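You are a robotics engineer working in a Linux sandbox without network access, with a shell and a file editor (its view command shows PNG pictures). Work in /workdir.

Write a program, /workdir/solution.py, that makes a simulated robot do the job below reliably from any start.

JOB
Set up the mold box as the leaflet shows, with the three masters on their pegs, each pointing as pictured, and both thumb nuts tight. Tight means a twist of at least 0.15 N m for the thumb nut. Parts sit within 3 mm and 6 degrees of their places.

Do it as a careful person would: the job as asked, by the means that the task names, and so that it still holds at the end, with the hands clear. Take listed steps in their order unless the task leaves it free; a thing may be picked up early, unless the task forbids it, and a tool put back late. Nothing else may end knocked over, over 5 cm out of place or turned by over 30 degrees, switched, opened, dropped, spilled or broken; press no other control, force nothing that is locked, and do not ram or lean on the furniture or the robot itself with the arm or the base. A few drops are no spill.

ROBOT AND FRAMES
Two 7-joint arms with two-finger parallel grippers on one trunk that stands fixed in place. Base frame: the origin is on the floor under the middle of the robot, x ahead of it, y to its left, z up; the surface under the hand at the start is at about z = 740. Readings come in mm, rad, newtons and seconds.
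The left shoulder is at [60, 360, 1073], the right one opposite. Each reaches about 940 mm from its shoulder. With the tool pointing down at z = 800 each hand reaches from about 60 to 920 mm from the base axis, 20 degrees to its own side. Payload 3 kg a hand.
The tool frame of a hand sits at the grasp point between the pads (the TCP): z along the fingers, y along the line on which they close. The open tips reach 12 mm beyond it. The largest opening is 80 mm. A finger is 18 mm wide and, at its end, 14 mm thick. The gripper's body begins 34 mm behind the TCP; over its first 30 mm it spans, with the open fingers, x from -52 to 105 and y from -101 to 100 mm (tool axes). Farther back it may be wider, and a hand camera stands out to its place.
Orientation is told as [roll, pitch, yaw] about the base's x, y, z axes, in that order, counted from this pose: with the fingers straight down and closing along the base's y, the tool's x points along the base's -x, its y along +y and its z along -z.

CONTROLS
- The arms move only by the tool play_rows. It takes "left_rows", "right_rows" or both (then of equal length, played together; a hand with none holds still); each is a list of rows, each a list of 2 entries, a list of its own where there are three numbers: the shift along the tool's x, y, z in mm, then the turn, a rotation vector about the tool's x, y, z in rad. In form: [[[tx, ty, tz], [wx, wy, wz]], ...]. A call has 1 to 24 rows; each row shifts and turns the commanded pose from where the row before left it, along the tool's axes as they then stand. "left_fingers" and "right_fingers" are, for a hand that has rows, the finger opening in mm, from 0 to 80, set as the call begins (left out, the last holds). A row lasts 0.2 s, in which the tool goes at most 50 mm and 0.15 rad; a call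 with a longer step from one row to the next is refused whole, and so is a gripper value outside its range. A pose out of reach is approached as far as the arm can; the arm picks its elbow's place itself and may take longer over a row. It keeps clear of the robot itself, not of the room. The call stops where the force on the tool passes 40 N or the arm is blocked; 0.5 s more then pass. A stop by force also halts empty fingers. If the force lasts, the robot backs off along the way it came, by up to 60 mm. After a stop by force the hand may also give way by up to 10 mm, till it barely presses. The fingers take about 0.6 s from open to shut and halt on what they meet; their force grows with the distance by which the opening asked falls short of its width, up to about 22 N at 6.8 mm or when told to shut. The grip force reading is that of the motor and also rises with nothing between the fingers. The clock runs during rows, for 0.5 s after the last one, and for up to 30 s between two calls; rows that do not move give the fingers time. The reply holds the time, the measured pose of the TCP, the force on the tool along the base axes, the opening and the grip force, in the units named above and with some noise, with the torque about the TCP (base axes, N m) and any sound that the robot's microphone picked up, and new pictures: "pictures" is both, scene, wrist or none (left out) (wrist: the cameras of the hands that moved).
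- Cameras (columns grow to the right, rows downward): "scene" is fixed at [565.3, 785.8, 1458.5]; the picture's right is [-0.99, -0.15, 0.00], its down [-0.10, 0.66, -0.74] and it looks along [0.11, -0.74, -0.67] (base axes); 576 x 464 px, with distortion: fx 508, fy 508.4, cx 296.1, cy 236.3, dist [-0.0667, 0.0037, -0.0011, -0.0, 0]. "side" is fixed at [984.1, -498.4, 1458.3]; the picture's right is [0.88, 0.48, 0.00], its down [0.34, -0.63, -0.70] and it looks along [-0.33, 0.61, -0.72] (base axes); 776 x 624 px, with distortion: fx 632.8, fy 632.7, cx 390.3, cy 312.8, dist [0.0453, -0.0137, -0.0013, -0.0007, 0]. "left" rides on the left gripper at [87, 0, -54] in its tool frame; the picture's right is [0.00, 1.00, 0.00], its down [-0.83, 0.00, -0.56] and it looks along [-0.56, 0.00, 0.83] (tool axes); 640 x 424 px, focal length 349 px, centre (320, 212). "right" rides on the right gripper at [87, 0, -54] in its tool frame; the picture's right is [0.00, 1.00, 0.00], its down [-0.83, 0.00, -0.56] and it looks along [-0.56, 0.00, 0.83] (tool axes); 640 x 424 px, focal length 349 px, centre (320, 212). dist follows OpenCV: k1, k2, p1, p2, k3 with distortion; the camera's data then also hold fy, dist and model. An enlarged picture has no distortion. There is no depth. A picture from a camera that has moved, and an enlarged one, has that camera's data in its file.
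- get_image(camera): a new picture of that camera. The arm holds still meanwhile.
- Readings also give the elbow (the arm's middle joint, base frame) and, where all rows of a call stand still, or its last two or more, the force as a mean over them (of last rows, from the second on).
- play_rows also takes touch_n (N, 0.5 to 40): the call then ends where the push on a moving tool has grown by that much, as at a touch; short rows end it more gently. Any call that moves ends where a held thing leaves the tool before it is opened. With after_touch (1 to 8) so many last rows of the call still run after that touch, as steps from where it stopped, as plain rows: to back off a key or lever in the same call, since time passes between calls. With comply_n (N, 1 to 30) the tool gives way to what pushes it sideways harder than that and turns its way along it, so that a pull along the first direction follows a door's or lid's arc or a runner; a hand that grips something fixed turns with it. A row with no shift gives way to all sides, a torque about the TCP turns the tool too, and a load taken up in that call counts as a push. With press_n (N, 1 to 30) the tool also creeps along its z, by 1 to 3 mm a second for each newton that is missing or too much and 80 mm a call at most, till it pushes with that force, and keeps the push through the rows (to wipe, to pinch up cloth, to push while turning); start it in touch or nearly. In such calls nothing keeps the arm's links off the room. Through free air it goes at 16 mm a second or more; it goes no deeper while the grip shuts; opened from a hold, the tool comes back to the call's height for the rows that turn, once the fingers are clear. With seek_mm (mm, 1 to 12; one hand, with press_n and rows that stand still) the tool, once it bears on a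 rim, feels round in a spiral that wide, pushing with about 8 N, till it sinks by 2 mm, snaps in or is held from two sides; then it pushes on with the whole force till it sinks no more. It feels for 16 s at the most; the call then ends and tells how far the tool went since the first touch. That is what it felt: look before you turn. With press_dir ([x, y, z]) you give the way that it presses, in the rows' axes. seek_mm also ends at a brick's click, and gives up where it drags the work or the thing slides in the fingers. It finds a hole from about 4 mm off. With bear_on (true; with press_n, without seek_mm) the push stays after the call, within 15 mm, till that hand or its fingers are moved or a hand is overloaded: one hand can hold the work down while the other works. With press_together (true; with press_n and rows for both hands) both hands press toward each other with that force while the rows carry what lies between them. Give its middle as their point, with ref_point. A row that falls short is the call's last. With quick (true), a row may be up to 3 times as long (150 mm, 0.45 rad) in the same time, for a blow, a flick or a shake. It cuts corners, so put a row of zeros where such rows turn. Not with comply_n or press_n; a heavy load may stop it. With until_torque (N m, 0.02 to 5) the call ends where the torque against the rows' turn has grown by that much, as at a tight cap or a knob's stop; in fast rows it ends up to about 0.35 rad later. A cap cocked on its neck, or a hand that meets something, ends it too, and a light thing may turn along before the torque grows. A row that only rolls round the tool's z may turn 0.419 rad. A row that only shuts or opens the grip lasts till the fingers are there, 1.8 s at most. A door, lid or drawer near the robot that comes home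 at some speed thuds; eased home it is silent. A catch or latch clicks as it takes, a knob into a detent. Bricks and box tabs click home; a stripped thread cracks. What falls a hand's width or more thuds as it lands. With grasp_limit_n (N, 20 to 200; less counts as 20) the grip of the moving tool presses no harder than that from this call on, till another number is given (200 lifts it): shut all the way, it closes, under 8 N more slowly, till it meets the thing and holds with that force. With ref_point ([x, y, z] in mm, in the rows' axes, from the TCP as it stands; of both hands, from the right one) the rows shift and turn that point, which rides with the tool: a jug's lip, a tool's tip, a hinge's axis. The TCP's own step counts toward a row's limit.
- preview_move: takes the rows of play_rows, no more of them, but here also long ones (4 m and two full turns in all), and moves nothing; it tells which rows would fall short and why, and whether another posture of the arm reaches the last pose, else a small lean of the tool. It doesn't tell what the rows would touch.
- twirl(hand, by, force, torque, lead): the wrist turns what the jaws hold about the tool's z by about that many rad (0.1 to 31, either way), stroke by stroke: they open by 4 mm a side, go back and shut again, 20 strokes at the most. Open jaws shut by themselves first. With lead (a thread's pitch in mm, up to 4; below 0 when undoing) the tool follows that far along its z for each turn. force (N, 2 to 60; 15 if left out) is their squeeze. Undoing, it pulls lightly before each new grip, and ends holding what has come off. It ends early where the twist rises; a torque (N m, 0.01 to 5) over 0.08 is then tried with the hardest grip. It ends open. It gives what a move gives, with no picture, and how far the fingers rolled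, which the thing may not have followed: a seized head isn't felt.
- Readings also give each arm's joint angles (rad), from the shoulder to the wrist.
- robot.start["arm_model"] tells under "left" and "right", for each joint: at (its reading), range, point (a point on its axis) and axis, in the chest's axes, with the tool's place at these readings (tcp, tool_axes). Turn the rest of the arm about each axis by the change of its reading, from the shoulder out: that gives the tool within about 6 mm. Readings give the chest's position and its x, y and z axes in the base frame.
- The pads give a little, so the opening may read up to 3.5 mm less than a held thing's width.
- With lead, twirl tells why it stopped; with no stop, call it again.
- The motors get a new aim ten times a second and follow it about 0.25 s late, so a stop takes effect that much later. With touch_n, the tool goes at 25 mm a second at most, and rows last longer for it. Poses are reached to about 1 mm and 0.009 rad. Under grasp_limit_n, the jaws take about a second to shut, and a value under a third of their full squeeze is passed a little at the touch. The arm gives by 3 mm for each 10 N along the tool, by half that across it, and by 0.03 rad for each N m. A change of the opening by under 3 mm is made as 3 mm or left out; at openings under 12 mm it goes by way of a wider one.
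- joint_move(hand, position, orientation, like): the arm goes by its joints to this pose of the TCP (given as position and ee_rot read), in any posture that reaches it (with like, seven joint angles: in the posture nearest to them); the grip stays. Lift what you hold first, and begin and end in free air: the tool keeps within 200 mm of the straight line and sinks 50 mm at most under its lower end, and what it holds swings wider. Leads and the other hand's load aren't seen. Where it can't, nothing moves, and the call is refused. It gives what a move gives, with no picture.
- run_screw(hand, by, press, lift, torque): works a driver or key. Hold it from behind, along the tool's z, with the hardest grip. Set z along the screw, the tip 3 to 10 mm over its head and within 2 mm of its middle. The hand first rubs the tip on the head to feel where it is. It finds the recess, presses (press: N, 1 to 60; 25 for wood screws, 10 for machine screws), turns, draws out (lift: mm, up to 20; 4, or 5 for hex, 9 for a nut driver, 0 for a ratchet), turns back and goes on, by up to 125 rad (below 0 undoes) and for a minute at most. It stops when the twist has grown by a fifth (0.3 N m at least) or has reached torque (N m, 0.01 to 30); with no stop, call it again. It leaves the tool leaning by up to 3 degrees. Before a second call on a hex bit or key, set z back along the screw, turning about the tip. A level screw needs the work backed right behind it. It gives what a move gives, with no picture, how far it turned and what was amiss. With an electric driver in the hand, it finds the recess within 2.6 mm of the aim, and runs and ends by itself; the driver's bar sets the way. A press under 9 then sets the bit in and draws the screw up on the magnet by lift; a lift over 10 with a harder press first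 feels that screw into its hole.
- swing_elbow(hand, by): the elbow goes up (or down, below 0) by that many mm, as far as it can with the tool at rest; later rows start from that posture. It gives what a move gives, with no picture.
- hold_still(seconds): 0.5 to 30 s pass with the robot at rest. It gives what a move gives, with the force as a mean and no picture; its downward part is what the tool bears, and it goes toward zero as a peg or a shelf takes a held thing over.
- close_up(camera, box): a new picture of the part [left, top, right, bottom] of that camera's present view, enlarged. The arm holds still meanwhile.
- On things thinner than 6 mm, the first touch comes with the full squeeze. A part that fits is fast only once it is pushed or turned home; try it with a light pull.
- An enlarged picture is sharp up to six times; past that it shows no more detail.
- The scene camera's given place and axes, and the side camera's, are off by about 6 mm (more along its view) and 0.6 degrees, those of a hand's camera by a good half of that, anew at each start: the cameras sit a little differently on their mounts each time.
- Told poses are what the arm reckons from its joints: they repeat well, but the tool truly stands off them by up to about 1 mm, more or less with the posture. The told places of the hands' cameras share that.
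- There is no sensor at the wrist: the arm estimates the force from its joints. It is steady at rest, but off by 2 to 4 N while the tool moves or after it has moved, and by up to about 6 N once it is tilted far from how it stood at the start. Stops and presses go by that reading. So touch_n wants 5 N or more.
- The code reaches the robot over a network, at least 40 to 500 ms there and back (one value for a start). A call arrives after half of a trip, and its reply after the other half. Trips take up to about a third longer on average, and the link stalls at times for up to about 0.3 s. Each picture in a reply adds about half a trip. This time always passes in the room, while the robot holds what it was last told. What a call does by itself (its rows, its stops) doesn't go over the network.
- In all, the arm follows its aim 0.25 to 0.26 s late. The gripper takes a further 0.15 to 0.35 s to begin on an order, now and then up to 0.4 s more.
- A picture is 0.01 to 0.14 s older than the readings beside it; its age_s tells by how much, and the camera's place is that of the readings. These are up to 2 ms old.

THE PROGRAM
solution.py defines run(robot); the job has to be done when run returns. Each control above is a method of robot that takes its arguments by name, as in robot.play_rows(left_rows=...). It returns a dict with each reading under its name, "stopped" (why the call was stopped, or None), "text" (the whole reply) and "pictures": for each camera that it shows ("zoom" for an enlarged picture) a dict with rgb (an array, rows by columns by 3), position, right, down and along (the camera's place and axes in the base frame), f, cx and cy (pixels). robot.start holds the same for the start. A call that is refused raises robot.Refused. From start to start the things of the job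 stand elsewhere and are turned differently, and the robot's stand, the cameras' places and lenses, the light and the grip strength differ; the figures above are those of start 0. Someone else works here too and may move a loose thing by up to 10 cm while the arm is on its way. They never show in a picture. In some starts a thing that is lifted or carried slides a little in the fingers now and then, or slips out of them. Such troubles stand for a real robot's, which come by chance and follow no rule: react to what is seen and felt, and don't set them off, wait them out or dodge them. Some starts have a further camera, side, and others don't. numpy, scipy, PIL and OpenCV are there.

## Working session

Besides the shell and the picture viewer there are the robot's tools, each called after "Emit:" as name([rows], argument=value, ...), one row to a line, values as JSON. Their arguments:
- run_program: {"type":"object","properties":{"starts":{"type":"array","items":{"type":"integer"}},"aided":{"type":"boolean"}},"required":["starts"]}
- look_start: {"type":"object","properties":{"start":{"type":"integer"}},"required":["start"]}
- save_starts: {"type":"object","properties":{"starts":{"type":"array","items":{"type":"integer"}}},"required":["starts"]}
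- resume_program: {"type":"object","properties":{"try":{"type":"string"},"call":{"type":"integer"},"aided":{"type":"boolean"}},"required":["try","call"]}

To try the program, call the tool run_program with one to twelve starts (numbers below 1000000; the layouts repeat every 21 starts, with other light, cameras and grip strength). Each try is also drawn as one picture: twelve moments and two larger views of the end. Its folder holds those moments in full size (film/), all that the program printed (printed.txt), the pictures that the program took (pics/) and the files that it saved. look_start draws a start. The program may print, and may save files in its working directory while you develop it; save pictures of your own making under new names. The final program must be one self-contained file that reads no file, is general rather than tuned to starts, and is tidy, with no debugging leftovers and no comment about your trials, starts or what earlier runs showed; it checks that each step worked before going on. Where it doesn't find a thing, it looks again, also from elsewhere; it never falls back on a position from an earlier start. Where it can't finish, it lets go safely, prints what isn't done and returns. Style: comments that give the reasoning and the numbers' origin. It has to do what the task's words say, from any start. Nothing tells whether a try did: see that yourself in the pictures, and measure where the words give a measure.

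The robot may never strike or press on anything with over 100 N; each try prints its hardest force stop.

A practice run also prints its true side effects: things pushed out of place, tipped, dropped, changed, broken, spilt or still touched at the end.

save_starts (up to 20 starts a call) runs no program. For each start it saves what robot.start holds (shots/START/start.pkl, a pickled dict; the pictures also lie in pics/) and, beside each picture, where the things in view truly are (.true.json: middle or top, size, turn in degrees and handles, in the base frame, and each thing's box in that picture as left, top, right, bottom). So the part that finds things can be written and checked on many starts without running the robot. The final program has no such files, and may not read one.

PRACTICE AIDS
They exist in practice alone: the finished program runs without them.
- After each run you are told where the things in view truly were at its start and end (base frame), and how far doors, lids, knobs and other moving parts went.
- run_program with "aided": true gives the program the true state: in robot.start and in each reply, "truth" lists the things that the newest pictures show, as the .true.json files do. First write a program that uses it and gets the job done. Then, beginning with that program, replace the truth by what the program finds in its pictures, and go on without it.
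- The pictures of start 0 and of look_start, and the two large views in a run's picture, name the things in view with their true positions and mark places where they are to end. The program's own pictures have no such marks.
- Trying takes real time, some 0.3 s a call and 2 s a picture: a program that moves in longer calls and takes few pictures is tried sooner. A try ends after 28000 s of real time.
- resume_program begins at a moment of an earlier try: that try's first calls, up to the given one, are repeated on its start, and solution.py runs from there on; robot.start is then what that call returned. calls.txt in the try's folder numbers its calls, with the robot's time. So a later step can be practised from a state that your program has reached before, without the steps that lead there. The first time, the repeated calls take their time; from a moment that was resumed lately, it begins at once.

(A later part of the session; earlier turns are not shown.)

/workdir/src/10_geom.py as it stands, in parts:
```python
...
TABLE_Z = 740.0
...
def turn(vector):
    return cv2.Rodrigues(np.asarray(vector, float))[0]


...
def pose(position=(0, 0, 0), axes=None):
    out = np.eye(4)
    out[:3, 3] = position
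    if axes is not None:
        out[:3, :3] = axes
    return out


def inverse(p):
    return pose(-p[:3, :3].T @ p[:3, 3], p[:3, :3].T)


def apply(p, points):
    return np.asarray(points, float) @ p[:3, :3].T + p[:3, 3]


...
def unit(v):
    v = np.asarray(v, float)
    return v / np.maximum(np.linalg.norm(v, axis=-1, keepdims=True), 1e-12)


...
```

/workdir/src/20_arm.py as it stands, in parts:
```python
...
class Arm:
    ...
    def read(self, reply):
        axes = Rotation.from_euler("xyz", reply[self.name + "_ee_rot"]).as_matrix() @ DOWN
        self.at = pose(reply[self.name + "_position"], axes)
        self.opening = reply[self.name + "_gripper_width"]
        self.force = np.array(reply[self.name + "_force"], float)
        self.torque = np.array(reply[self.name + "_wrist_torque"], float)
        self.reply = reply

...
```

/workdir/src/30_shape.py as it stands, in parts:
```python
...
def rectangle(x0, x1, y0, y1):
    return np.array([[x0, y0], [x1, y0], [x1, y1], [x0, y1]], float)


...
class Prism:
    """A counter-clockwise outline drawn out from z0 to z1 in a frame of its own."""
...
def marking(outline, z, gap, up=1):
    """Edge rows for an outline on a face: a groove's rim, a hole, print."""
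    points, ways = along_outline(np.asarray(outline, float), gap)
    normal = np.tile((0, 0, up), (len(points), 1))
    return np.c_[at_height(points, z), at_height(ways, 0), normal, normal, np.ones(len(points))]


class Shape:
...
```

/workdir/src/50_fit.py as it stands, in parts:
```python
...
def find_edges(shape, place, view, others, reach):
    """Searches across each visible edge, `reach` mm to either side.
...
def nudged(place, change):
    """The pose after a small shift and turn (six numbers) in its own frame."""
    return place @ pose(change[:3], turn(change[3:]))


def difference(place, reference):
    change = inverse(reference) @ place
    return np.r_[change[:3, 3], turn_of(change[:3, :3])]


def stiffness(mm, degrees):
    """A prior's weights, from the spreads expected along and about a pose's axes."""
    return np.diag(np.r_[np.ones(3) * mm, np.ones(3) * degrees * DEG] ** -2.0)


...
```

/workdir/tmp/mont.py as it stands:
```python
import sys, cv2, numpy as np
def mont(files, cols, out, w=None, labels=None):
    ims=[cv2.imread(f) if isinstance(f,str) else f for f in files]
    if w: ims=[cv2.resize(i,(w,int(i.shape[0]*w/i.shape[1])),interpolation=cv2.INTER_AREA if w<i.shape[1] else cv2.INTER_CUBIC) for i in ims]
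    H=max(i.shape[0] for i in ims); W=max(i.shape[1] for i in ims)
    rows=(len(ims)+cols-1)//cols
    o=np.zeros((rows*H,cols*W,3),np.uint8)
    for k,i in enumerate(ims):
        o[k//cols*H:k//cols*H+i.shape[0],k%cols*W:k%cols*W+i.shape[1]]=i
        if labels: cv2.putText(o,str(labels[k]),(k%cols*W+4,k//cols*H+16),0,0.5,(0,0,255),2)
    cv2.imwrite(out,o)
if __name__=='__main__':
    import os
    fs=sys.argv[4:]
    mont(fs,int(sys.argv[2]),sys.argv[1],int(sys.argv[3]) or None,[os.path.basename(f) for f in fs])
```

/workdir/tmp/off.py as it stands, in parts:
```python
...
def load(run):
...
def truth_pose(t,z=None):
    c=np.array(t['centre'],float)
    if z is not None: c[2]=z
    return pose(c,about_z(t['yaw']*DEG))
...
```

View /workdir/tmp/m1.png

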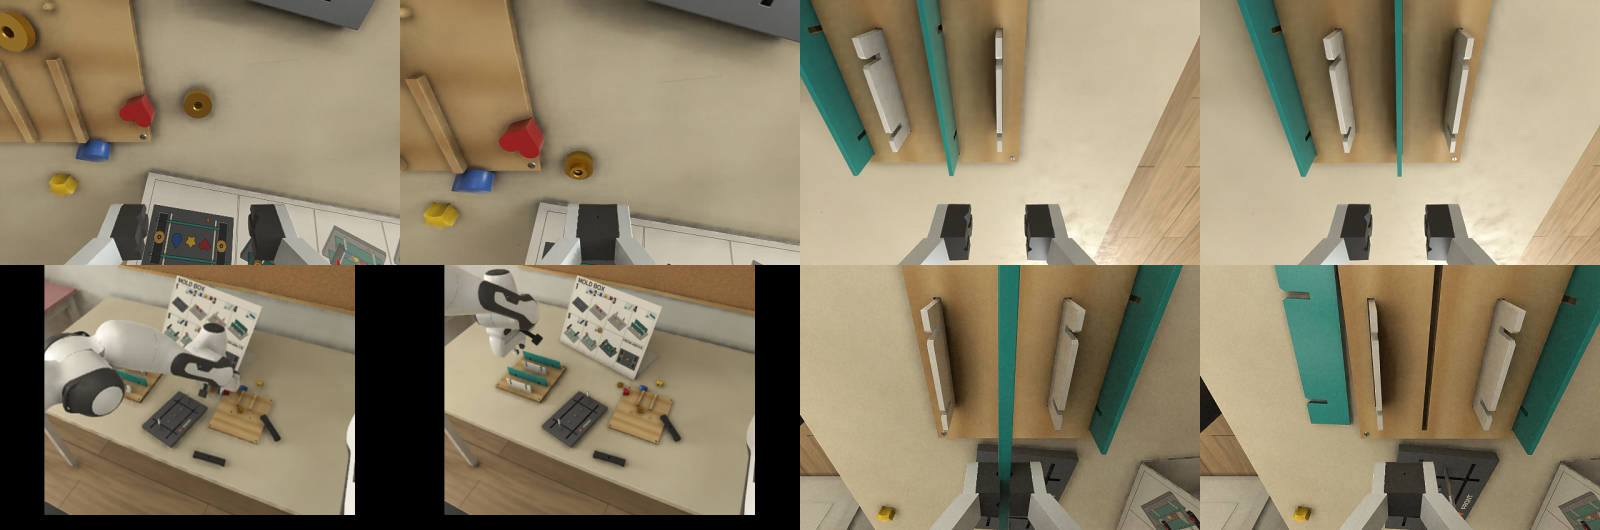

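```bash
cd /workdir; cat > src/40_parts.py <<'E'
# ---------------------------------------------------------------------------
# The things of the job. All sizes are measured in rectified hand-camera pictures.
# ---------------------------------------------------------------------------

# The base's frame lies in the middle of its top face: x along its length, FRONT at -y.
BASE_TOP = TABLE_Z + 16
PEG_PITCH, PEG_HEIGHT = 34.0, 6.3
STUD_X, STUD_HEIGHT = 75.0, 63.0
SHORT_WALL_X, LONG_WALL_Y, GROOVE_DEPTH = 56.0, 36.0, 6.0
WALL_HEIGHT, WALL_THICKNESS = 48.0, 5.0
WALL_TOP = WALL_HEIGHT - GROOVE_DEPTH
TRIANGLE = np.array([(-42, -49), (-36, -60.5), (-30, -49)])
# A prism drawn in x and z: its outline's y becomes z, its height runs along -y.
UPRIGHT = pose(axes=turn((math.pi / 2, 0, 0)))


def mirrored(half):
    """A closed outline from its right half, given from the bottom up."""
    half = np.asarray(half, float)
    return np.r_[half, (half * (-1, 1))[::-1][half[::-1, 0] > 0]]


def block(x0, x1, y0, y1, z0, z1):
    return Prism(rectangle(min(x0, x1), max(x0, x1), min(y0, y1), max(y0, y1)), z0, z1)


def base_shape():
    x, y, w = SHORT_WALL_X, LONG_WALL_Y, 2.9  # half a groove's width at its rim
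    quarter = np.array([(x + w, y - w), (90.6, y - w), (90.6, y + w), (x + w, y + w),
                        (x + w, 55.6), (x - w, 55.6), (x - w, y + w)])
    rims = [rectangle(w - x, x - w, w - y, y - w), mirrored(np.r_[(quarter * (1, -1))[::-1], quarter])]
    pegs = [k * PEG_PITCH for k in (-1, 0, 1)]
    prisms = [block(-102, 102, -68, 68, -16, 0)]
    prisms += [Prism(arc(3.0, (u, 0), count=16), 0, STUD_HEIGHT - 1) for u in (-STUD_X, STUD_X)]
    prisms += [block(u - 2.9, u + 2.9, -2.9, 2.9, 0, PEG_HEIGHT - 1.2) for u in pegs]
    marks = [marking(rim, 0, 3) for rim in rims] + [marking(TRIANGLE, 0, 1.5)]
    marks += [marking(rectangle(u - 2, u + 2, -2, 2), PEG_HEIGHT, 2) for u in pegs]
    return Shape(prisms, 3, None, marks, edged=1)


BASE = base_shape()


def finger_prisms(opening):
    """The fingers as the hand's own camera has them in its way (tool frame)."""
    half = opening / 2
    profile = np.array([(0, 12), (0, -6.5), (7, -6.5), (11, -22), (11, -36), (27, -36),
                        (27, -20), (14.5, -6), (14.5, 12)]) + (half, 0)
    across = pose(axes=np.array([[0, 1, 0], [0, 0, 1], [1, 0, 0.0]]).T)
    return [Prism(profile, -9.3, 9.3, across), Prism((profile * (-1, 1))[::-1], -9.3, 9.3, across)]


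def fingers_in(view):
    if view.opening is None:
        return []
    if "fingers" not in view.cache:
        view.cache["fingers"] = [(Shape(finger_prisms(view.opening), 30), view.tool)]
    return view.cache["fingers"]


def pad_lines(opening, seam=9.4, tip=9.2, back=-6.2):
    """The pads' sharpest lines: the seam to the white finger, the tip, the back edge."""
    rows, facing = [], np.tile((0.85, 0, -0.53), 2)
    for side in (-1, 1):
        for a, b in (((8.8, seam, -4.5), (8.8, seam, 7.5)), ((8.8, 2, tip), (8.8, 8, tip)),
                     ((-8.8, 2, back), (-8.8, 6, back))):
            points = (np.linspace(a, b, 8) + (0, opening / 2, 0)) * (1, side, 1)
            rows += [np.r_[p, unit(points[1] - points[0]), facing, 1] for p in points]
    return Shape([block(0, 1, 0, 1, -200, -199)], 9, None, [np.array(rows)], edged=0)


E
python3 - <<'E'
exec(open('/workdir/tmp/off.py').read())
from scipy.optimize import least_squares
import copy
for run in ('005_start19','005_start16'):
    V=load(run)
    B=[(V[i],V[i+1]) for i in range(len(V)) if V[i].tag=='base']
    F=[fit(BASE,truth_pose(vs[0].truth,756),vs,stiffness(10,.5),(12,6,3,1.5,1,0.7)) for vs in B]
    def res(x):
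        r=[]
        for vs,f in zip(B,F):
            seen=vs[0].camera@nudged(np.eye(4),x[:6])@inverse(vs[0].camera)@f.place
            d=difference(seen,nudged(truth_pose(vs[0].truth,756),[x[6],x[7],0,0,0,x[8]])); r.append(d*[1,1,1,200,200,200])
        return np.concatenate(r)
    s=least_squares(res,np.zeros(9)); print(run,s.x[:3],np.degrees(s.x[3:6]),np.abs(s.fun).max(),[round(f.support,2) for f in F])
    C=nudged(np.eye(4),s.x[:6]); pickle.dump(C,open(f'/workdir/tmp/cal_{run}.pkl','wb'))
    for v in V[:5]+[V[5]]:
        v.camera=v.camera@C; w=v.opening; v.opening=None
        p,a,k,off,st,g=find_edges(pad_lines(w),v.tool,v,[],1.2)
        loc=apply(inverse(v.tool),p+a*off[:,:1]); l0=apply(inverse(v.tool),p); al=a@v.tool[:3,:3]
        out=[]
        for side in (-1,1):
            m=(l0[:,1]*side>0)
            for sel,ax in ((m&(np.abs(np.abs(l0[:,1])-w/2-9.4)<.01),1),(m&(np.abs(l0[:,2]-9.2)<.01),2),(m&(l0[:,0]<0),2)):
                out.append(np.median(off[sel,0]/al[sel,ax])*(side if ax==1 else 1) if sel.any() else np.nan)
        print('  ',v.tag,w,np.array(out))
E
```

```text
005_start19 [-5.362  2.492  0.603] [-0.168 -0.009 -0.177] 0.3012793476931961 [np.float32(0.99), np.float32(0.97), np.float32(1.0), np.float32(0.95), np.float32(1.0), np.float32(0.97)]
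   fing80 80.1 [-0.071 -0.268  0.298  0.243  0.233  0.623]
   fingz 80.1 [-0.006 -0.134  0.222    nan    nan    nan]
   fing40 39.9 [ 0.085 -0.208  0.372  0.108  0.059  0.547]
   fing10 10.1 [-0.024 -0.084  0.418 -0.031 -0.011  0.508]
   fingz 10.1 [0.071 0.092 0.343 0.006 0.107 0.401]
   base 80.1 [-0.082 -0.19  -0.991  0.245  0.24   0.62 ]
005_start16 [ 0.266 -2.256 -0.298] [ 0.029  0.101 -0.316] 0.5201276402197823 [np.float32(1.0), np.float32(0.98), np.float32(0.99), np.float32(0.98), np.float32(1.0), np.float32(1.0)]
   fing80 79.9 [-0.253 -0.098  0.185  0.367  0.18   0.426]
   fingz 79.9 [-0.205 -0.011  0.157    nan    nan    nan]
   fing40 40.1 [-0.207  0.031  0.208  0.162  0.049  0.374]
   fing10 10.1 [-0.2    0.092  0.276  0.111 -0.01   0.344]
   fingz 10.1 [-0.145  0.145    nan  0.124  0.073    nan]
   base 79.9 [-0.244 -0.047  0.168  0.426  0.182  0.425]
```

```bash
cd /workdir; ls; ls src tmp runs | head -100; cat src/10_geom.py src/20_arm.py
```

```text
pics
runs
shots
solution.py
src
start0
tmp
runs:
003_start0
004_start0
005_start16
005_start19
006_start0
006_start1
006_start10
006_start12
006_start13
006_start14
006_start16
006_start18
006_start2
006_start3
006_start5
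006_start7

src:
10_geom.py
20_arm.py
30_shape.py
40_parts.py
50_fit.py

tmp:
cal_005_start16.pkl
cal_005_start19.pkl
col.py
dbg.py
e1.py
e2.py
g1.py
lib0.py
m1.png
m2.png
mont.py
off.py
rect_005_start16.png
rect_005_start19.png
import math

import cv2
import numpy as np
from scipy.spatial.transform import Rotation

# ---------------------------------------------------------------------------
# Rigid motions. Poses are 4x4 matrices; lengths are mm, angles rad.
# ---------------------------------------------------------------------------

DEG = math.pi / 180
TABLE_Z = 740.0
DOWN = np.diag([-1.0, 1.0, -1.0])  # the tool's axes at roll = pitch = yaw = 0


def turn(vector):
    return cv2.Rodrigues(np.asarray(vector, float))[0]


def turn_of(matrix):
    return Rotation.from_matrix(matrix).as_rotvec()


def about_z(angle):
    c, s = math.cos(angle), math.sin(angle)
    return np.array([[c, -s, 0], [s, c, 0], [0, 0, 1.0]])


def pose(position=(0, 0, 0), axes=None):
    out = np.eye(4)
    out[:3, 3] = position
    if axes is not None:
        out[:3, :3] = axes
    return out


def inverse(p):
    return pose(-p[:3, :3].T @ p[:3, 3], p[:3, :3].T)


def apply(p, points):
    return np.asarray(points, float) @ p[:3, :3].T + p[:3, 3]


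def shifted(p, by):
    """The pose moved along the base's axes."""
    return pose(p[:3, 3] + by, p[:3, :3])


def raised(p, by):
    return shifted(p, (0, 0, by))


def unit(v):
    v = np.asarray(v, float)
    return v / np.maximum(np.linalg.norm(v, axis=-1, keepdims=True), 1e-12)


def wrap(angle, period=2 * math.pi):
    return (angle + period / 2) % period - period / 2


def heading(p):
    return math.atan2(p[1, 0], p[0, 0])


def tilt(p):
    """Angle between the pose's z and straight up."""
    return math.acos(np.clip(p[2, 2], -1, 1))


def swing(a, b):
    """The smallest rotation that takes the direction a to b."""
    axis = np.cross(a, b)
    if np.linalg.norm(axis) < 1e-9 and np.dot(a, b) < 0:
        return turn(math.pi * unit(np.cross(a, (0.6, 0.8, 0.01))))
    return turn(unit(axis) * math.atan2(np.linalg.norm(axis), np.dot(a, b)))


def apart(a, b):
    """Distance and angle between two poses."""
    return (np.linalg.norm(a[:3, 3] - b[:3, 3]),
            np.linalg.norm(turn_of(a[:3, :3].T @ b[:3, :3])))


def tool_axes(yaw, lean=0.0):
    """Fingers down; a positive lean about the closing line lifts the camera."""
    return about_z(yaw) @ DOWN @ turn((0, lean, 0))


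# ---------------------------------------------------------------------------
# The arms
# ---------------------------------------------------------------------------

# Link lengths, from the joint points in robot.start["arm_model"].
UPPER_ARM, FOREARM, WRIST_OFFSET, WRIST_TO_TCP = 326.6, 392.8, 88.0, 207.0
FOREARM_KINK = math.atan2(82.5, 384.0)  # joint 5's axis against the elbow-wrist line
FULL_STRETCH = UPPER_ARM + FOREARM
STILL = [[0.0, 0.0, 0.0], [0.0, 0.0, 0.0]]
# Where a hand camera is meant to sit on its tool (the brief's figures).
CAMERA_NOMINAL = pose((87, 0, -54), np.array(
    [[0, 1, 0], [-0.8269, 0, -0.5623], [-0.5623, 0, 0.8269]]).T)


class Trouble(Exception):
    """A step didn't work; the caller looks again and retries, or gives up."""


class View:
    """A picture with its pinhole camera, and the hand's state if it rides on one."""

    def __init__(self, picture, arm):
        self.rgb = np.asarray(picture["rgb"], np.float32)
        self.f, self.centre = picture["f"], np.array([picture["cx"], picture["cy"]])
        self.tool = told_camera(picture) @ inverse(arm.told_mount)
        self.camera = self.tool @ arm.mount
        self.opening, self.hand = arm.opening, arm.name
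        self.size = np.array(self.rgb.shape[1::-1])
        self.cache = {}

    def project(self, points):
        """Pixels (whole numbers are pixel centres) and depths of base-frame points."""
        local = apply(inverse(self.camera), points)
        depth = local[..., 2]
        pixels = self.f * local[..., :2] / np.maximum(depth, 1.0)[..., None]
        return pixels + self.centre - 0.5, depth

    def rays(self, pixels):
        xy = (np.asarray(pixels, float) + 0.5 - self.centre) / self.f
        return unit(np.concatenate([xy, np.ones_like(xy[..., :1])], -1) @ self.camera[:3, :3].T)

    def on_level(self, pixels, z):
        rays, eye = self.rays(pixels), self.camera[:3, 3]
        return eye + rays * ((z - eye[2]) / np.minimum(rays[..., 2:], -1e-3))

    def shows(self, pixels, margin=0):
        return np.all((pixels >= margin) & (pixels <= self.size - 1 - margin), -1)


def told_camera(picture):
    axes = np.array([picture["right"], picture["down"], picture["along"]], float).T
    u, _, vt = np.linalg.svd(axes)
    return pose(picture["position"], u @ vt)


class Arm:
    """Moves one hand to absolute poses and takes its camera's pictures."""

    def __init__(self, robot, name):
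        self.robot, self.name = robot, name
        start = robot.start
        model = start["arm_model"][name]
        self.shoulder = np.array(start["chest position"]) + model["point"][0]
        # The left arm counts its last joint with the tool's yaw, the right against it.
        sign = math.copysign(1, model["axis"][6][2])
        self.twist_range = sorted(sign * q for q in model["range"][6])
        self.side = 1 if name == "left" else -1
        self.read(start)
        self.aim = self.at.copy()
        self.told_mount = inverse(self.at) @ told_camera(start["pictures"][name])
        self.mount = self.told_mount.copy()

    def read(self, reply):
        axes = Rotation.from_euler("xyz", reply[self.name + "_ee_rot"]).as_matrix() @ DOWN
        self.at = pose(reply[self.name + "_position"], axes)
        self.opening = reply[self.name + "_gripper_width"]
        self.force = np.array(reply[self.name + "_force"], float)
        self.torque = np.array(reply[self.name + "_wrist_torque"], float)
        self.reply = reply

    def posture(self, tools):
        """For tool poses: mm of stretch to spare, and the last joint's twist.

        The elbow is taken to stand in the upright plane through shoulder and
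        wrist, which is how the arm carries it over this table.
        """
        tools = np.asarray(tools)
        x, z = tools[..., :3, 0], tools[..., :3, 2]
        behind = tools[..., :3, 3] - WRIST_TO_TCP * z - self.shoulder
        fore = unit(behind * (1, 1, 0))
        for _ in range(6):
            out = unit(fore - z * np.sum(fore * z, -1, keepdims=True))
            wrist = behind - WRIST_OFFSET * out
            span = np.linalg.norm(wrist, axis=-1)
            bend = np.arccos(np.clip((span ** 2 + FOREARM ** 2 - UPPER_ARM ** 2)
                                     / (2 * span * FOREARM), -1, 1))
            slope = (np.arcsin(wrist[..., 2] / span) - bend - FOREARM_KINK)[..., None]
            fore = unit(wrist * (1, 1, 0)) * np.cos(slope) + np.sin(slope) * (0, 0, 1)
        twist = np.arctan2(np.sum(np.cross(out, x) * z, -1), -np.sum(out * x, -1))
        middle = np.mean(self.twist_range)
        return FULL_STRETCH - span, middle + wrap(twist - middle)

    def slack(self, tools):
        """Stretch to spare (mm) and twist to spare (rad); both positive where it reaches."""
        spare, twist = self.posture(tools)
        return spare, np.minimum(twist - self.twist_range[0], self.twist_range[1] - twist)

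    def path(self, start, goal, step):
        """Poses on the straight way, turning the way round that the last joint allows."""
        leans = [turn_of(swing((0, 0, -1), p[:3, 2])) for p in (start, goal)]
        yaws = [heading(turn(-lean) @ p[:3, :3] @ DOWN) for lean, p in zip(leans, (start, goal))]
        bearings = [math.atan2(*(p[:2, 3] - self.shoulder[:2])[::-1]) for p in (start, goal)]
        twists = self.posture([start, goal])[1]
        rough = twists[1] - twists[0] + bearings[1] - bearings[0]
        spin = rough + wrap(yaws[1] - yaws[0] - rough)
        shift = goal[:3, 3] - start[:3, 3]
        # A row may turn 0.15 rad at most.
        count = max(1, math.ceil(np.linalg.norm(shift) / step),
                    math.ceil(math.hypot(spin, np.linalg.norm(leans[1] - leans[0])) / 0.125))
        return [pose(start[:3, 3] + k * shift,
                     turn(leans[0] + k * (leans[1] - leans[0])) @ tool_axes(yaws[0] + k * spin))
                for k in np.arange(1, count + 1) / count]

    def play(self, poses, fingers=None, **options):
        """Runs through the poses; returns why the arm stopped early, or None."""
        if fingers is not None:
            options[self.name + "_fingers"] = float(np.clip(fingers, 0, 80))
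        for first in range(0, len(poses), 24):
            rows, last = [], self.aim
            for p in poses[first:first + 24]:
                change = inverse(last) @ p
                rows.append([change[:3, 3].tolist(), turn_of(change[:3, :3]).tolist()])
                last = p
            self.read(self.robot.play_rows(**{self.name + "_rows": rows}, **options))
            self.aim = last
            distance, angle = apart(self.at, self.aim)
            # Rows count from the commanded pose. It is kept while the arm follows it
            # within its 1 mm and 0.009 rad; else the robot has put it where the tool is.
            if self.reply["stopped"] or distance > 3.5 or angle > 0.035 or "press_n" in options:
                self.aim = self.at.copy()
            if self.reply["stopped"]:
                return self.reply["stopped"]
        return None

    def move(self, *goals, step=45.0, fingers=None, **options):
        poses, last = [], self.aim
        for goal in goals:
            poses += self.path(last, goal, step)
            last = goal
        return self.play(poses, fingers, **options)

    def set_fingers(self, opening):
        # The gripper may take 0.75 s to begin and 0.6 s to travel; the call adds 0.5 s.
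        self.play([self.aim] * 4, opening)

    def picture(self):
        return View(self.robot.get_image(camera=self.name)["pictures"][self.name], self)

    def close_up(self, box):
        reply = self.robot.close_up(camera=self.name, box=[int(v) for v in box])
        return View(reply["pictures"]["zoom"], self)
```

```bash
cd /workdir; cat src/30_shape.py src/40_parts.py src/50_fit.py; cat tmp/off.py tmp/dbg.py tmp/mont.py
```

```text
# ---------------------------------------------------------------------------
# Shapes: unions of prisms, with points along their edges to match to pictures
# ---------------------------------------------------------------------------


def rectangle(x0, x1, y0, y1):
    return np.array([[x0, y0], [x1, y0], [x1, y1], [x0, y1]], float)


def arc(radius, centre=(0, 0), start=0, end=360, count=32):
    angles = np.linspace(start, end, count, endpoint=end - start < 360) * DEG
    return radius * np.c_[np.cos(angles), np.sin(angles)] + centre


def along_outline(outline, gap):
    """Points about `gap` apart along a closed outline, and its direction there."""
    sides = np.roll(outline, -1, 0) - outline
    ends = np.cumsum(np.linalg.norm(sides, axis=1))
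    count = max(4, round(ends[-1] / gap))
    run = (np.arange(count) + 0.5) * ends[-1] / count
    k = np.searchsorted(ends, run)
    ways = unit(sides)[k]
    return outline[k] + sides[k] - ways * (ends[k] - run)[:, None], ways


def at_height(points, z):
    return np.c_[points, np.full(len(points), float(z))]


class Prism:
    """A counter-clockwise outline drawn out from z0 to z1 in a frame of its own."""

    def __init__(self, outline, z0, z1, frame=None):
        self.outline, self.z0, self.z1 = np.asarray(outline, float), z0, z1
        self.frame = np.eye(4) if frame is None else frame
        self.corners = apply(self.frame, np.r_[at_height(self.outline, z0),
                                               at_height(self.outline, z1)])

    def blocks(self, points, eye):
        """Which points are inside the prism or hidden by it from the eye."""
        back = inverse(self.frame)
        a, b = apply(back, points), apply(back, eye)
        rise = b[2] - a[:, 2]
        rise[np.abs(rise) < 1e-6] = 1e-6
        t = np.clip([(self.z0 - a[:, 2]) / rise, (self.z1 - a[:, 2]) / rise], 0, 1)
        p, q = (a[:, :2] + k[:, None] * (b[:2] - a[:, :2]) for k in (t.min(0), t.max(0)))
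        near = ((t[0] != t[1]) & np.all(np.maximum(p, q) > self.outline.min(0), 1)
                & np.all(np.minimum(p, q) < self.outline.max(0), 1))
        # Count the sides that the ray crosses, within the prism's height and beyond it.
        way = (q - p)[near][:, None] + (1e-7, 2e-7)
        to_side = self.outline - p[near][:, None]
        sides = np.roll(self.outline, -1, 0) - self.outline
        slant = way[..., 0] * sides[:, 1] - way[..., 1] * sides[:, 0] + 1e-18
        on_ray = (to_side[..., 0] * sides[:, 1] - to_side[..., 1] * sides[:, 0]) / slant
        on_side = (to_side[..., 0] * way[..., 1] - to_side[..., 1] * way[..., 0]) / slant
        crossed = (on_side >= 0) & (on_side < 1) & (on_ray > 0)
        near[near] = np.any(crossed & (on_ray < 1), 1) | (crossed.sum(1) % 2 == 1)
        return near

    def edges(self, gap):
        """Rows of: point, direction, the two faces' normals, and 1 if the edge is sharp."""
        points, ways = along_outline(self.outline, gap)
        ways = at_height(ways, 0)
        outward, one = np.cross(ways, (0, 0, 1)), np.ones(len(points))
        rows = [np.c_[at_height(points, z), ways, outward, np.outer(one, (0, 0, up)), one]
                for z, up in ((self.z0, -1), (self.z1, 1))]
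        after = at_height(unit(np.roll(self.outline, -1, 0) - self.outline), 0)
        before = np.roll(after, 1, 0)
        convex = np.cross(before, after)[:, 2] > 0
        count = max(1, round((self.z1 - self.z0) / gap))
        for z in self.z0 + (np.arange(count) + 0.5) * (self.z1 - self.z0) / count:
            rows.append(np.c_[at_height(self.outline, z), np.tile((0, 0, 1), (len(after), 1)),
                              np.cross(before, (0, 0, 1)), np.cross(after, (0, 0, 1)),
                              np.sum(before * after, 1) < 0.8][convex])
        rows = np.concatenate(rows)
        rows[:, :3] = apply(self.frame, rows[:, :3])
        for k in (3, 6, 9):
            rows[:, k:k + 3] = rows[:, k:k + 3] @ self.frame[:3, :3].T
        return rows


def marking(outline, z, gap, up=1):
    """Edge rows for an outline on a face: a groove's rim, a hole, print."""
    points, ways = along_outline(np.asarray(outline, float), gap)
    normal = np.tile((0, 0, up), (len(points), 1))
    return np.c_[at_height(points, z), at_height(ways, 0), normal, normal, np.ones(len(points))]


class Shape:
    def __init__(self, prisms, gap, colour=None, markings=(), edged=None):
        self.prisms, self.colour = prisms, colour
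        self.edges = np.concatenate([p.edges(gap) for p in prisms[:edged]] + list(markings))
        self.corners = np.concatenate([p.corners for p in prisms])

    def hides(self, place, points, eye):
        back = inverse(place)
        points, eye = apply(back, points), apply(back, eye)
        return np.any([p.blocks(points, eye) for p in self.prisms], 0)

    def seen_edges(self, place, view, others=()):
        """Visible edge points: where, along, across (outward on the silhouette), kind.

        The kind is 1 on the silhouette, 0 on a crease, -1 on a marking.
        """
        eye, axes = view.camera[:3, 3], place[:3, :3]
        points = apply(place, self.edges[:, :3])
        ways, first, second = (self.edges[:, k:k + 3] @ axes.T for k in (3, 6, 9))
        sight = unit(eye - points)
        a, b = np.sum(first * sight, 1), np.sum(second * sight, 1)
        rim = (a > 0) != (b > 0)
        across = np.cross(sight, ways)
        pixels, depth = view.project(points)
        # An edge seen end on, or a crease at a face seen edge on, can't be placed.
        keep = ((rim | ((np.minimum(a, b) > 0.1) & (self.edges[:, 12] > 0)))
                & (np.linalg.norm(across, axis=1) > 0.25) & view.shows(pixels, 3) & (depth > 20))
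        flat = np.sum(first * second, 1) > 0.9999
        kind = np.where(rim, 1, np.where(flat, -1, 0))[keep]
        points, ways, outward = points[keep], ways[keep], unit(first + second)[keep]
        across = unit(across[keep])
        across *= np.where(np.sum(across * outward, 1) < 0, -1, 1)[:, None]
        hidden = self.hides(place, points + 0.05 * outward, eye)
        for shape, where in others:
            hidden |= shape.hides(where, points + 0.3 * outward, eye)
        return points[~hidden], ways[~hidden], across[~hidden], kind[~hidden]


# ---------------------------------------------------------------------------
# The things of the job. All sizes are measured in rectified hand-camera pictures.
# ---------------------------------------------------------------------------

# The base's frame lies in the middle of its top face: x along its length, FRONT at -y.
BASE_TOP = TABLE_Z + 16
PEG_PITCH, PEG_HEIGHT = 34.0, 6.3
STUD_X, STUD_HEIGHT = 75.0, 63.0
SHORT_WALL_X, LONG_WALL_Y, GROOVE_DEPTH = 56.0, 36.0, 6.0
WALL_HEIGHT, WALL_THICKNESS = 48.0, 5.0
WALL_TOP = WALL_HEIGHT - GROOVE_DEPTH
TRIANGLE = np.array([(-42, -49), (-36, -60.5), (-30, -49)])
# A prism drawn in x and z: its outline's y becomes z, its height runs along -y.
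UPRIGHT = pose(axes=turn((math.pi / 2, 0, 0)))


def mirrored(half):
    """A closed outline from its right half, given from the bottom up."""
    half = np.asarray(half, float)
    return np.r_[half, (half * (-1, 1))[::-1][half[::-1, 0] > 0]]


def block(x0, x1, y0, y1, z0, z1):
    return Prism(rectangle(min(x0, x1), max(x0, x1), min(y0, y1), max(y0, y1)), z0, z1)


def base_shape():
    x, y, w = SHORT_WALL_X, LONG_WALL_Y, 2.9  # half a groove's width at its rim
    quarter = np.array([(x + w, y - w), (90.6, y - w), (90.6, y + w), (x + w, y + w),
                        (x + w, 55.6), (x - w, 55.6), (x - w, y + w)])
    rims = [rectangle(w - x, x - w, w - y, y - w), mirrored(np.r_[(quarter * (1, -1))[::-1], quarter])]
    pegs = [k * PEG_PITCH for k in (-1, 0, 1)]
    prisms = [block(-102, 102, -68, 68, -16, 0)]
    prisms += [Prism(arc(3.0, (u, 0), count=16), 0, STUD_HEIGHT - 1) for u in (-STUD_X, STUD_X)]
    prisms += [block(u - 2.9, u + 2.9, -2.9, 2.9, 0, PEG_HEIGHT - 1.2) for u in pegs]
    marks = [marking(rim, 0, 3) for rim in rims] + [marking(TRIANGLE, 0, 1.5)]
    marks += [marking(rectangle(u - 2, u + 2, -2, 2), PEG_HEIGHT, 2) for u in pegs]
    return Shape(prisms, 3, None, marks, edged=1)


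BASE = base_shape()


def finger_prisms(opening):
    """The fingers as the hand's own camera has them in its way (tool frame)."""
    half = opening / 2
    profile = np.array([(0, 12), (0, -6.5), (7, -6.5), (11, -22), (11, -36), (27, -36),
                        (27, -20), (14.5, -6), (14.5, 12)]) + (half, 0)
    across = pose(axes=np.array([[0, 1, 0], [0, 0, 1], [1, 0, 0.0]]).T)
    return [Prism(profile, -9.3, 9.3, across), Prism((profile * (-1, 1))[::-1], -9.3, 9.3, across)]


def fingers_in(view):
    if view.opening is None:
        return []
    if "fingers" not in view.cache:
        view.cache["fingers"] = [(Shape(finger_prisms(view.opening), 30), view.tool)]
    return view.cache["fingers"]


def pad_lines(opening, seam=9.4, tip=9.2, back=-6.2):
    """The pads' sharpest lines: the seam to the white finger, the tip, the back edge."""
    rows, facing = [], np.tile((0.85, 0, -0.53), 2)
    for side in (-1, 1):
        for a, b in (((8.8, seam, -4.5), (8.8, seam, 7.5)), ((8.8, 2, tip), (8.8, 8, tip)),
                     ((-8.8, 2, back), (-8.8, 6, back))):
            points = (np.linspace(a, b, 8) + (0, opening / 2, 0)) * (1, side, 1)
            rows += [np.r_[p, unit(points[1] - points[0]), facing, 1] for p in points]
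    return Shape([block(0, 1, 0, 1, -200, -199)], 9, None, [np.array(rows)], edged=0)


# ---------------------------------------------------------------------------
# Fitting a shape's pose to the edges in pictures
# ---------------------------------------------------------------------------


def sample(image, pixels):
    pixels = pixels.astype(np.float32)
    return cv2.remap(image, pixels[..., 0], pixels[..., 1], cv2.INTER_LINEAR,
                     borderMode=cv2.BORDER_REPLICATE)


def find_edges(shape, place, view, others, reach):
    """Searches across each visible edge, `reach` mm to either side.

    Returns the points, their across directions and kinds, the offsets (mm) and
    strengths (0 to 1) of the three best candidates, and the size of a pixel there.
    """
    points, ways, across, kind = shape.seen_edges(place, view, others)
    if len(points) < 3:
        return None
    grain = view.project(points)[1] / view.f
    step = np.maximum(0.6 * grain, reach / 14)
    count = int(np.clip(np.max(reach / step), 4, 14)) + 3
    offsets = step[:, None] * np.arange(-count, count + 1)
    line = points[:, None] + offsets[..., None] * across[:, None]
    # Three lines side by side average the grain away.
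    lines = [view.project(line + k * (step[:, None] * ways)[:, None])[0] for k in (-1.5, 0, 1.5)]
    colours = np.mean([sample(view.rgb, pixels) for pixels in lines], 0)
    contrast = np.linalg.norm(colours[:, 2:] - colours[:, :-2], axis=2)
    strength = contrast ** 2 / (contrast ** 2 + (5 + 0.06 * colours[:, 1:-1].mean(2)) ** 2)
    peak = (contrast[:, 2:-2] >= contrast[:, 1:-3]) & (contrast[:, 2:-2] > contrast[:, 3:-1])
    strength = strength[:, 2:-2] * peak * view.shows(lines[1][:, 3:-3], 1)
    if shape.colour:
        # The silhouette has the part's colour inside only, a crease on both sides.
        own = sample(likeness(view, shape.colour), lines[1])
        inner, outer = own[:, :-6], own[:, 6:]
        gate = np.select([kind[:, None] > 0, kind[:, None] == 0],
                         [np.clip(1.5 * (inner - outer), 0, 1) + 0.1 * inner * outer,
                          np.minimum(inner, outer)], np.maximum(inner, outer))
        strength *= np.minimum(gate, 1)
    # Beside a strong edge, the ripples of the lens's sharpening count for little.
    strength *= np.sqrt(contrast[:, 2:-2] / (1e-3 + cv2.dilate(contrast, np.ones((1, 9)))[:, 2:-2]))
    best = np.argsort(-strength, 1)[:, :3]
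    before, top, after = (np.take_along_axis(contrast, best + k, 1) for k in (1, 2, 3))
    between = np.clip(0.5 * (after - before) / np.maximum(2 * top - before - after, 1e-3), -.5, .5)
    found = np.take_along_axis(offsets, best + 3, 1) + between * step[:, None]
    return points, across, kind, found, np.take_along_axis(strength, best, 1), grain


def nudged(place, change):
    """The pose after a small shift and turn (six numbers) in its own frame."""
    return place @ pose(change[:3], turn(change[3:]))


def difference(place, reference):
    change = inverse(reference) @ place
    return np.r_[change[:3, 3], turn_of(change[:3, :3])]


def stiffness(mm, degrees):
    """A prior's weights, from the spreads expected along and about a pose's axes."""
    return np.diag(np.r_[np.ones(3) * mm, np.ones(3) * degrees * DEG] ** -2.0)


class Fit:
    """A pose with its support: the share of the expected edges that were found."""

    def __init__(self, place, support=0.0, count=0, weights=None):
        self.place, self.support, self.count, self.weights = place, support, count, weights


def fit(shape, place, views, prior, reaches=(4, 1.5, 0.8), others=(), anchor=None):
    """Refines the pose, held to `anchor` (else to where it starts) by the prior."""
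    anchor = place if anchor is None else anchor
    result = Fit(place)
    for reach in reaches:
        found = [find_edges(shape, place, v, list(others) + fingers_in(v), reach) for v in views]
        found = [f for f in found if f is not None]
        if not found:
            return Fit(place)
        points, across, kind, offsets, strength, grain = map(np.concatenate, zip(*found))
        across = across @ place[:3, :3]
        slopes = np.c_[across, np.cross(apply(inverse(place), points), across)]
        # An edge is good to half a pixel and the model to 0.1 mm; neighbours err
        # alike, so that many points count as no more than about 60.
        noise = np.hypot(0.5 * grain, 0.1)
        trust = np.where(kind == 0, 0.5, 1) * min(1, 60 / len(points))
        off_anchor, change = difference(place, anchor), np.zeros(6)
        for width in np.geomspace(0.7 * reach, 0.2 * reach, 8):
            spread = np.maximum(width, 1.5 * noise)[:, None]
            miss = offsets - (slopes @ change)[:, None]
            share = strength * np.exp(-0.5 * (miss / spread) ** 2)
            share /= share.sum(1, keepdims=True) + 0.15
            weight = trust / np.maximum(noise, 0.25 * width) ** 2
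            weights = slopes.T @ (slopes * (weight * share.sum(1))[:, None])
            pull = slopes.T @ (weight * np.sum(share * offsets, 1))
            change = np.linalg.solve(weights + prior, pull - prior @ off_anchor)
        place = nudged(place, change)
        miss = np.abs(offsets - (slopes @ change)[:, None])
        hit = np.max(np.minimum(2 * strength, 1) * (miss < 0.25 + 2 * noise[:, None]), 1)
        counted = kind > 0 if shape.colour and np.any(kind > 0) else kind < 2
        result = Fit(place, hit[counted].mean(), int(counted.sum()), weights)
    return result


import pickle, glob, sys
sys.path.insert(0,'/workdir/tmp')
from mont import mont
for _f in sorted(glob.glob('/workdir/src/[1-8]*.py')): exec(compile(open(_f).read(),_f,'exec'))
def load(run):
    out=[]
    with open(glob.glob(f'/workdir/runs/{run}/views.pkl')[0],'rb') as fh:
        while True:
            try: d=pickle.load(fh)
            except EOFError: break
            v=View.__new__(View); v.__dict__.update(d); v.rgb=cv2.imdecode(d['png'],1).astype(np.float32); v.size=np.array(v.rgb.shape[1::-1]); v.cache={}
            out.append(v)
    return out
def bgr(v): return np.ascontiguousarray(v.rgb[...,::-1].astype(np.uint8))
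np.set_printoptions(precision=3,suppress=True,linewidth=170)
def truth_pose(t,z=None):
    c=np.array(t['centre'],float)
    if z is not None: c[2]=z
    return pose(c,about_z(t['yaw']*DEG))
def draw(v,items,scale=1,others=()):
    im=cv2.resize(bgr(v),None,fx=scale,fy=scale,interpolation=cv2.INTER_CUBIC)
    for shape,place in items:
        p,_,_,k=shape.seen_edges(place,v,list(others)+fingers_in(v))
        for q,kk in zip(v.project(p)[0],k):
            cv2.circle(im,tuple(np.round(((q+0.5)*scale-0.5)*16).astype(int).tolist()),12,{1:(0,255,0),0:(255,255,0),-1:(255,0,255)}[kk],-1,cv2.LINE_AA,4)
    return im
def rectify(v,place,x0,x1,y0,y1,s,z=0):
    X,Y=np.meshgrid(x0+(np.arange(int((x1-x0)*s))+.5)/s,y1-(np.arange(int((y1-y0)*s))+.5)/s)
    px=v.project(apply(place,np.stack([X,Y,0*X+z],-1)))[0].astype(np.float32)
    return cv2.remap(bgr(v),px[...,0],px[...,1],cv2.INTER_CUBIC)
def loadcal(run):
    V=load(run); C=pickle.load(open(f'/workdir/tmp/cal_{run}.pkl','rb'))
    for v in V:
        if v.hand=='left': v.camera=v.camera@C
    return V
def grid(im,x0,x1,y0,y1,s,d=5):
    im=im.copy(); o=im.copy()
    for x in np.arange(np.ceil(x0/d)*d,x1,d):
        cv2.line(o,(int((x-x0)*s),0),(int((x-x0)*s),im.shape[0]),(0,0,255) if x==0 else (255,255,255),1)
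    for y in np.arange(np.ceil(y0/d)*d,y1,d):
        cv2.line(o,(0,int((y1-y)*s)),(im.shape[1],int((y1-y)*s)),(0,0,255) if y==0 else (255,255,255),1)
    return cv2.addWeighted(im,.7,o,.3,0)
import pickle, time
SAVED=[]
def keep(tag,view,**kw):
    d=dict(tag=tag,png=cv2.imencode('.png',view.rgb.astype(np.uint8))[1],f=view.f,centre=view.centre,tool=view.tool,camera=view.camera,opening=view.opening,hand=view.hand,**kw)
    SAVED.append(d)
    with open('views.pkl','ab') as fh: pickle.dump(d,fh)
    return view
def looking(target,dist,axes):
    cam=axes@CAMERA_NOMINAL[:3,:3]
    return pose(np.array(target,float)-cam[:,2]*dist-axes@CAMERA_NOMINAL[:3,3],axes)
import sys, cv2, numpy as np
def mont(files, cols, out, w=None, labels=None):
    ims=[cv2.imread(f) if isinstance(f,str) else f for f in files]
    if w: ims=[cv2.resize(i,(w,int(i.shape[0]*w/i.shape[1])),interpolation=cv2.INTER_AREA if w<i.shape[1] else cv2.INTER_CUBIC) for i in ims]
    H=max(i.shape[0] for i in ims); W=max(i.shape[1] for i in ims)
    rows=(len(ims)+cols-1)//cols
    o=np.zeros((rows*H,cols*W,3),np.uint8)
    for k,i in enumerate(ims):
        o[k//cols*H:k//cols*H+i.shape[0],k%cols*W:k%cols*W+i.shape[1]]=i
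        if labels: cv2.putText(o,str(labels[k]),(k%cols*W+4,k//cols*H+16),0,0.5,(0,0,255),2)
    cv2.imwrite(out,o)
if __name__=='__main__':
    import os
    fs=sys.argv[4:]
    mont(fs,int(sys.argv[2]),sys.argv[1],int(sys.argv[3]) or None,[os.path.basename(f) for f in fs])
```

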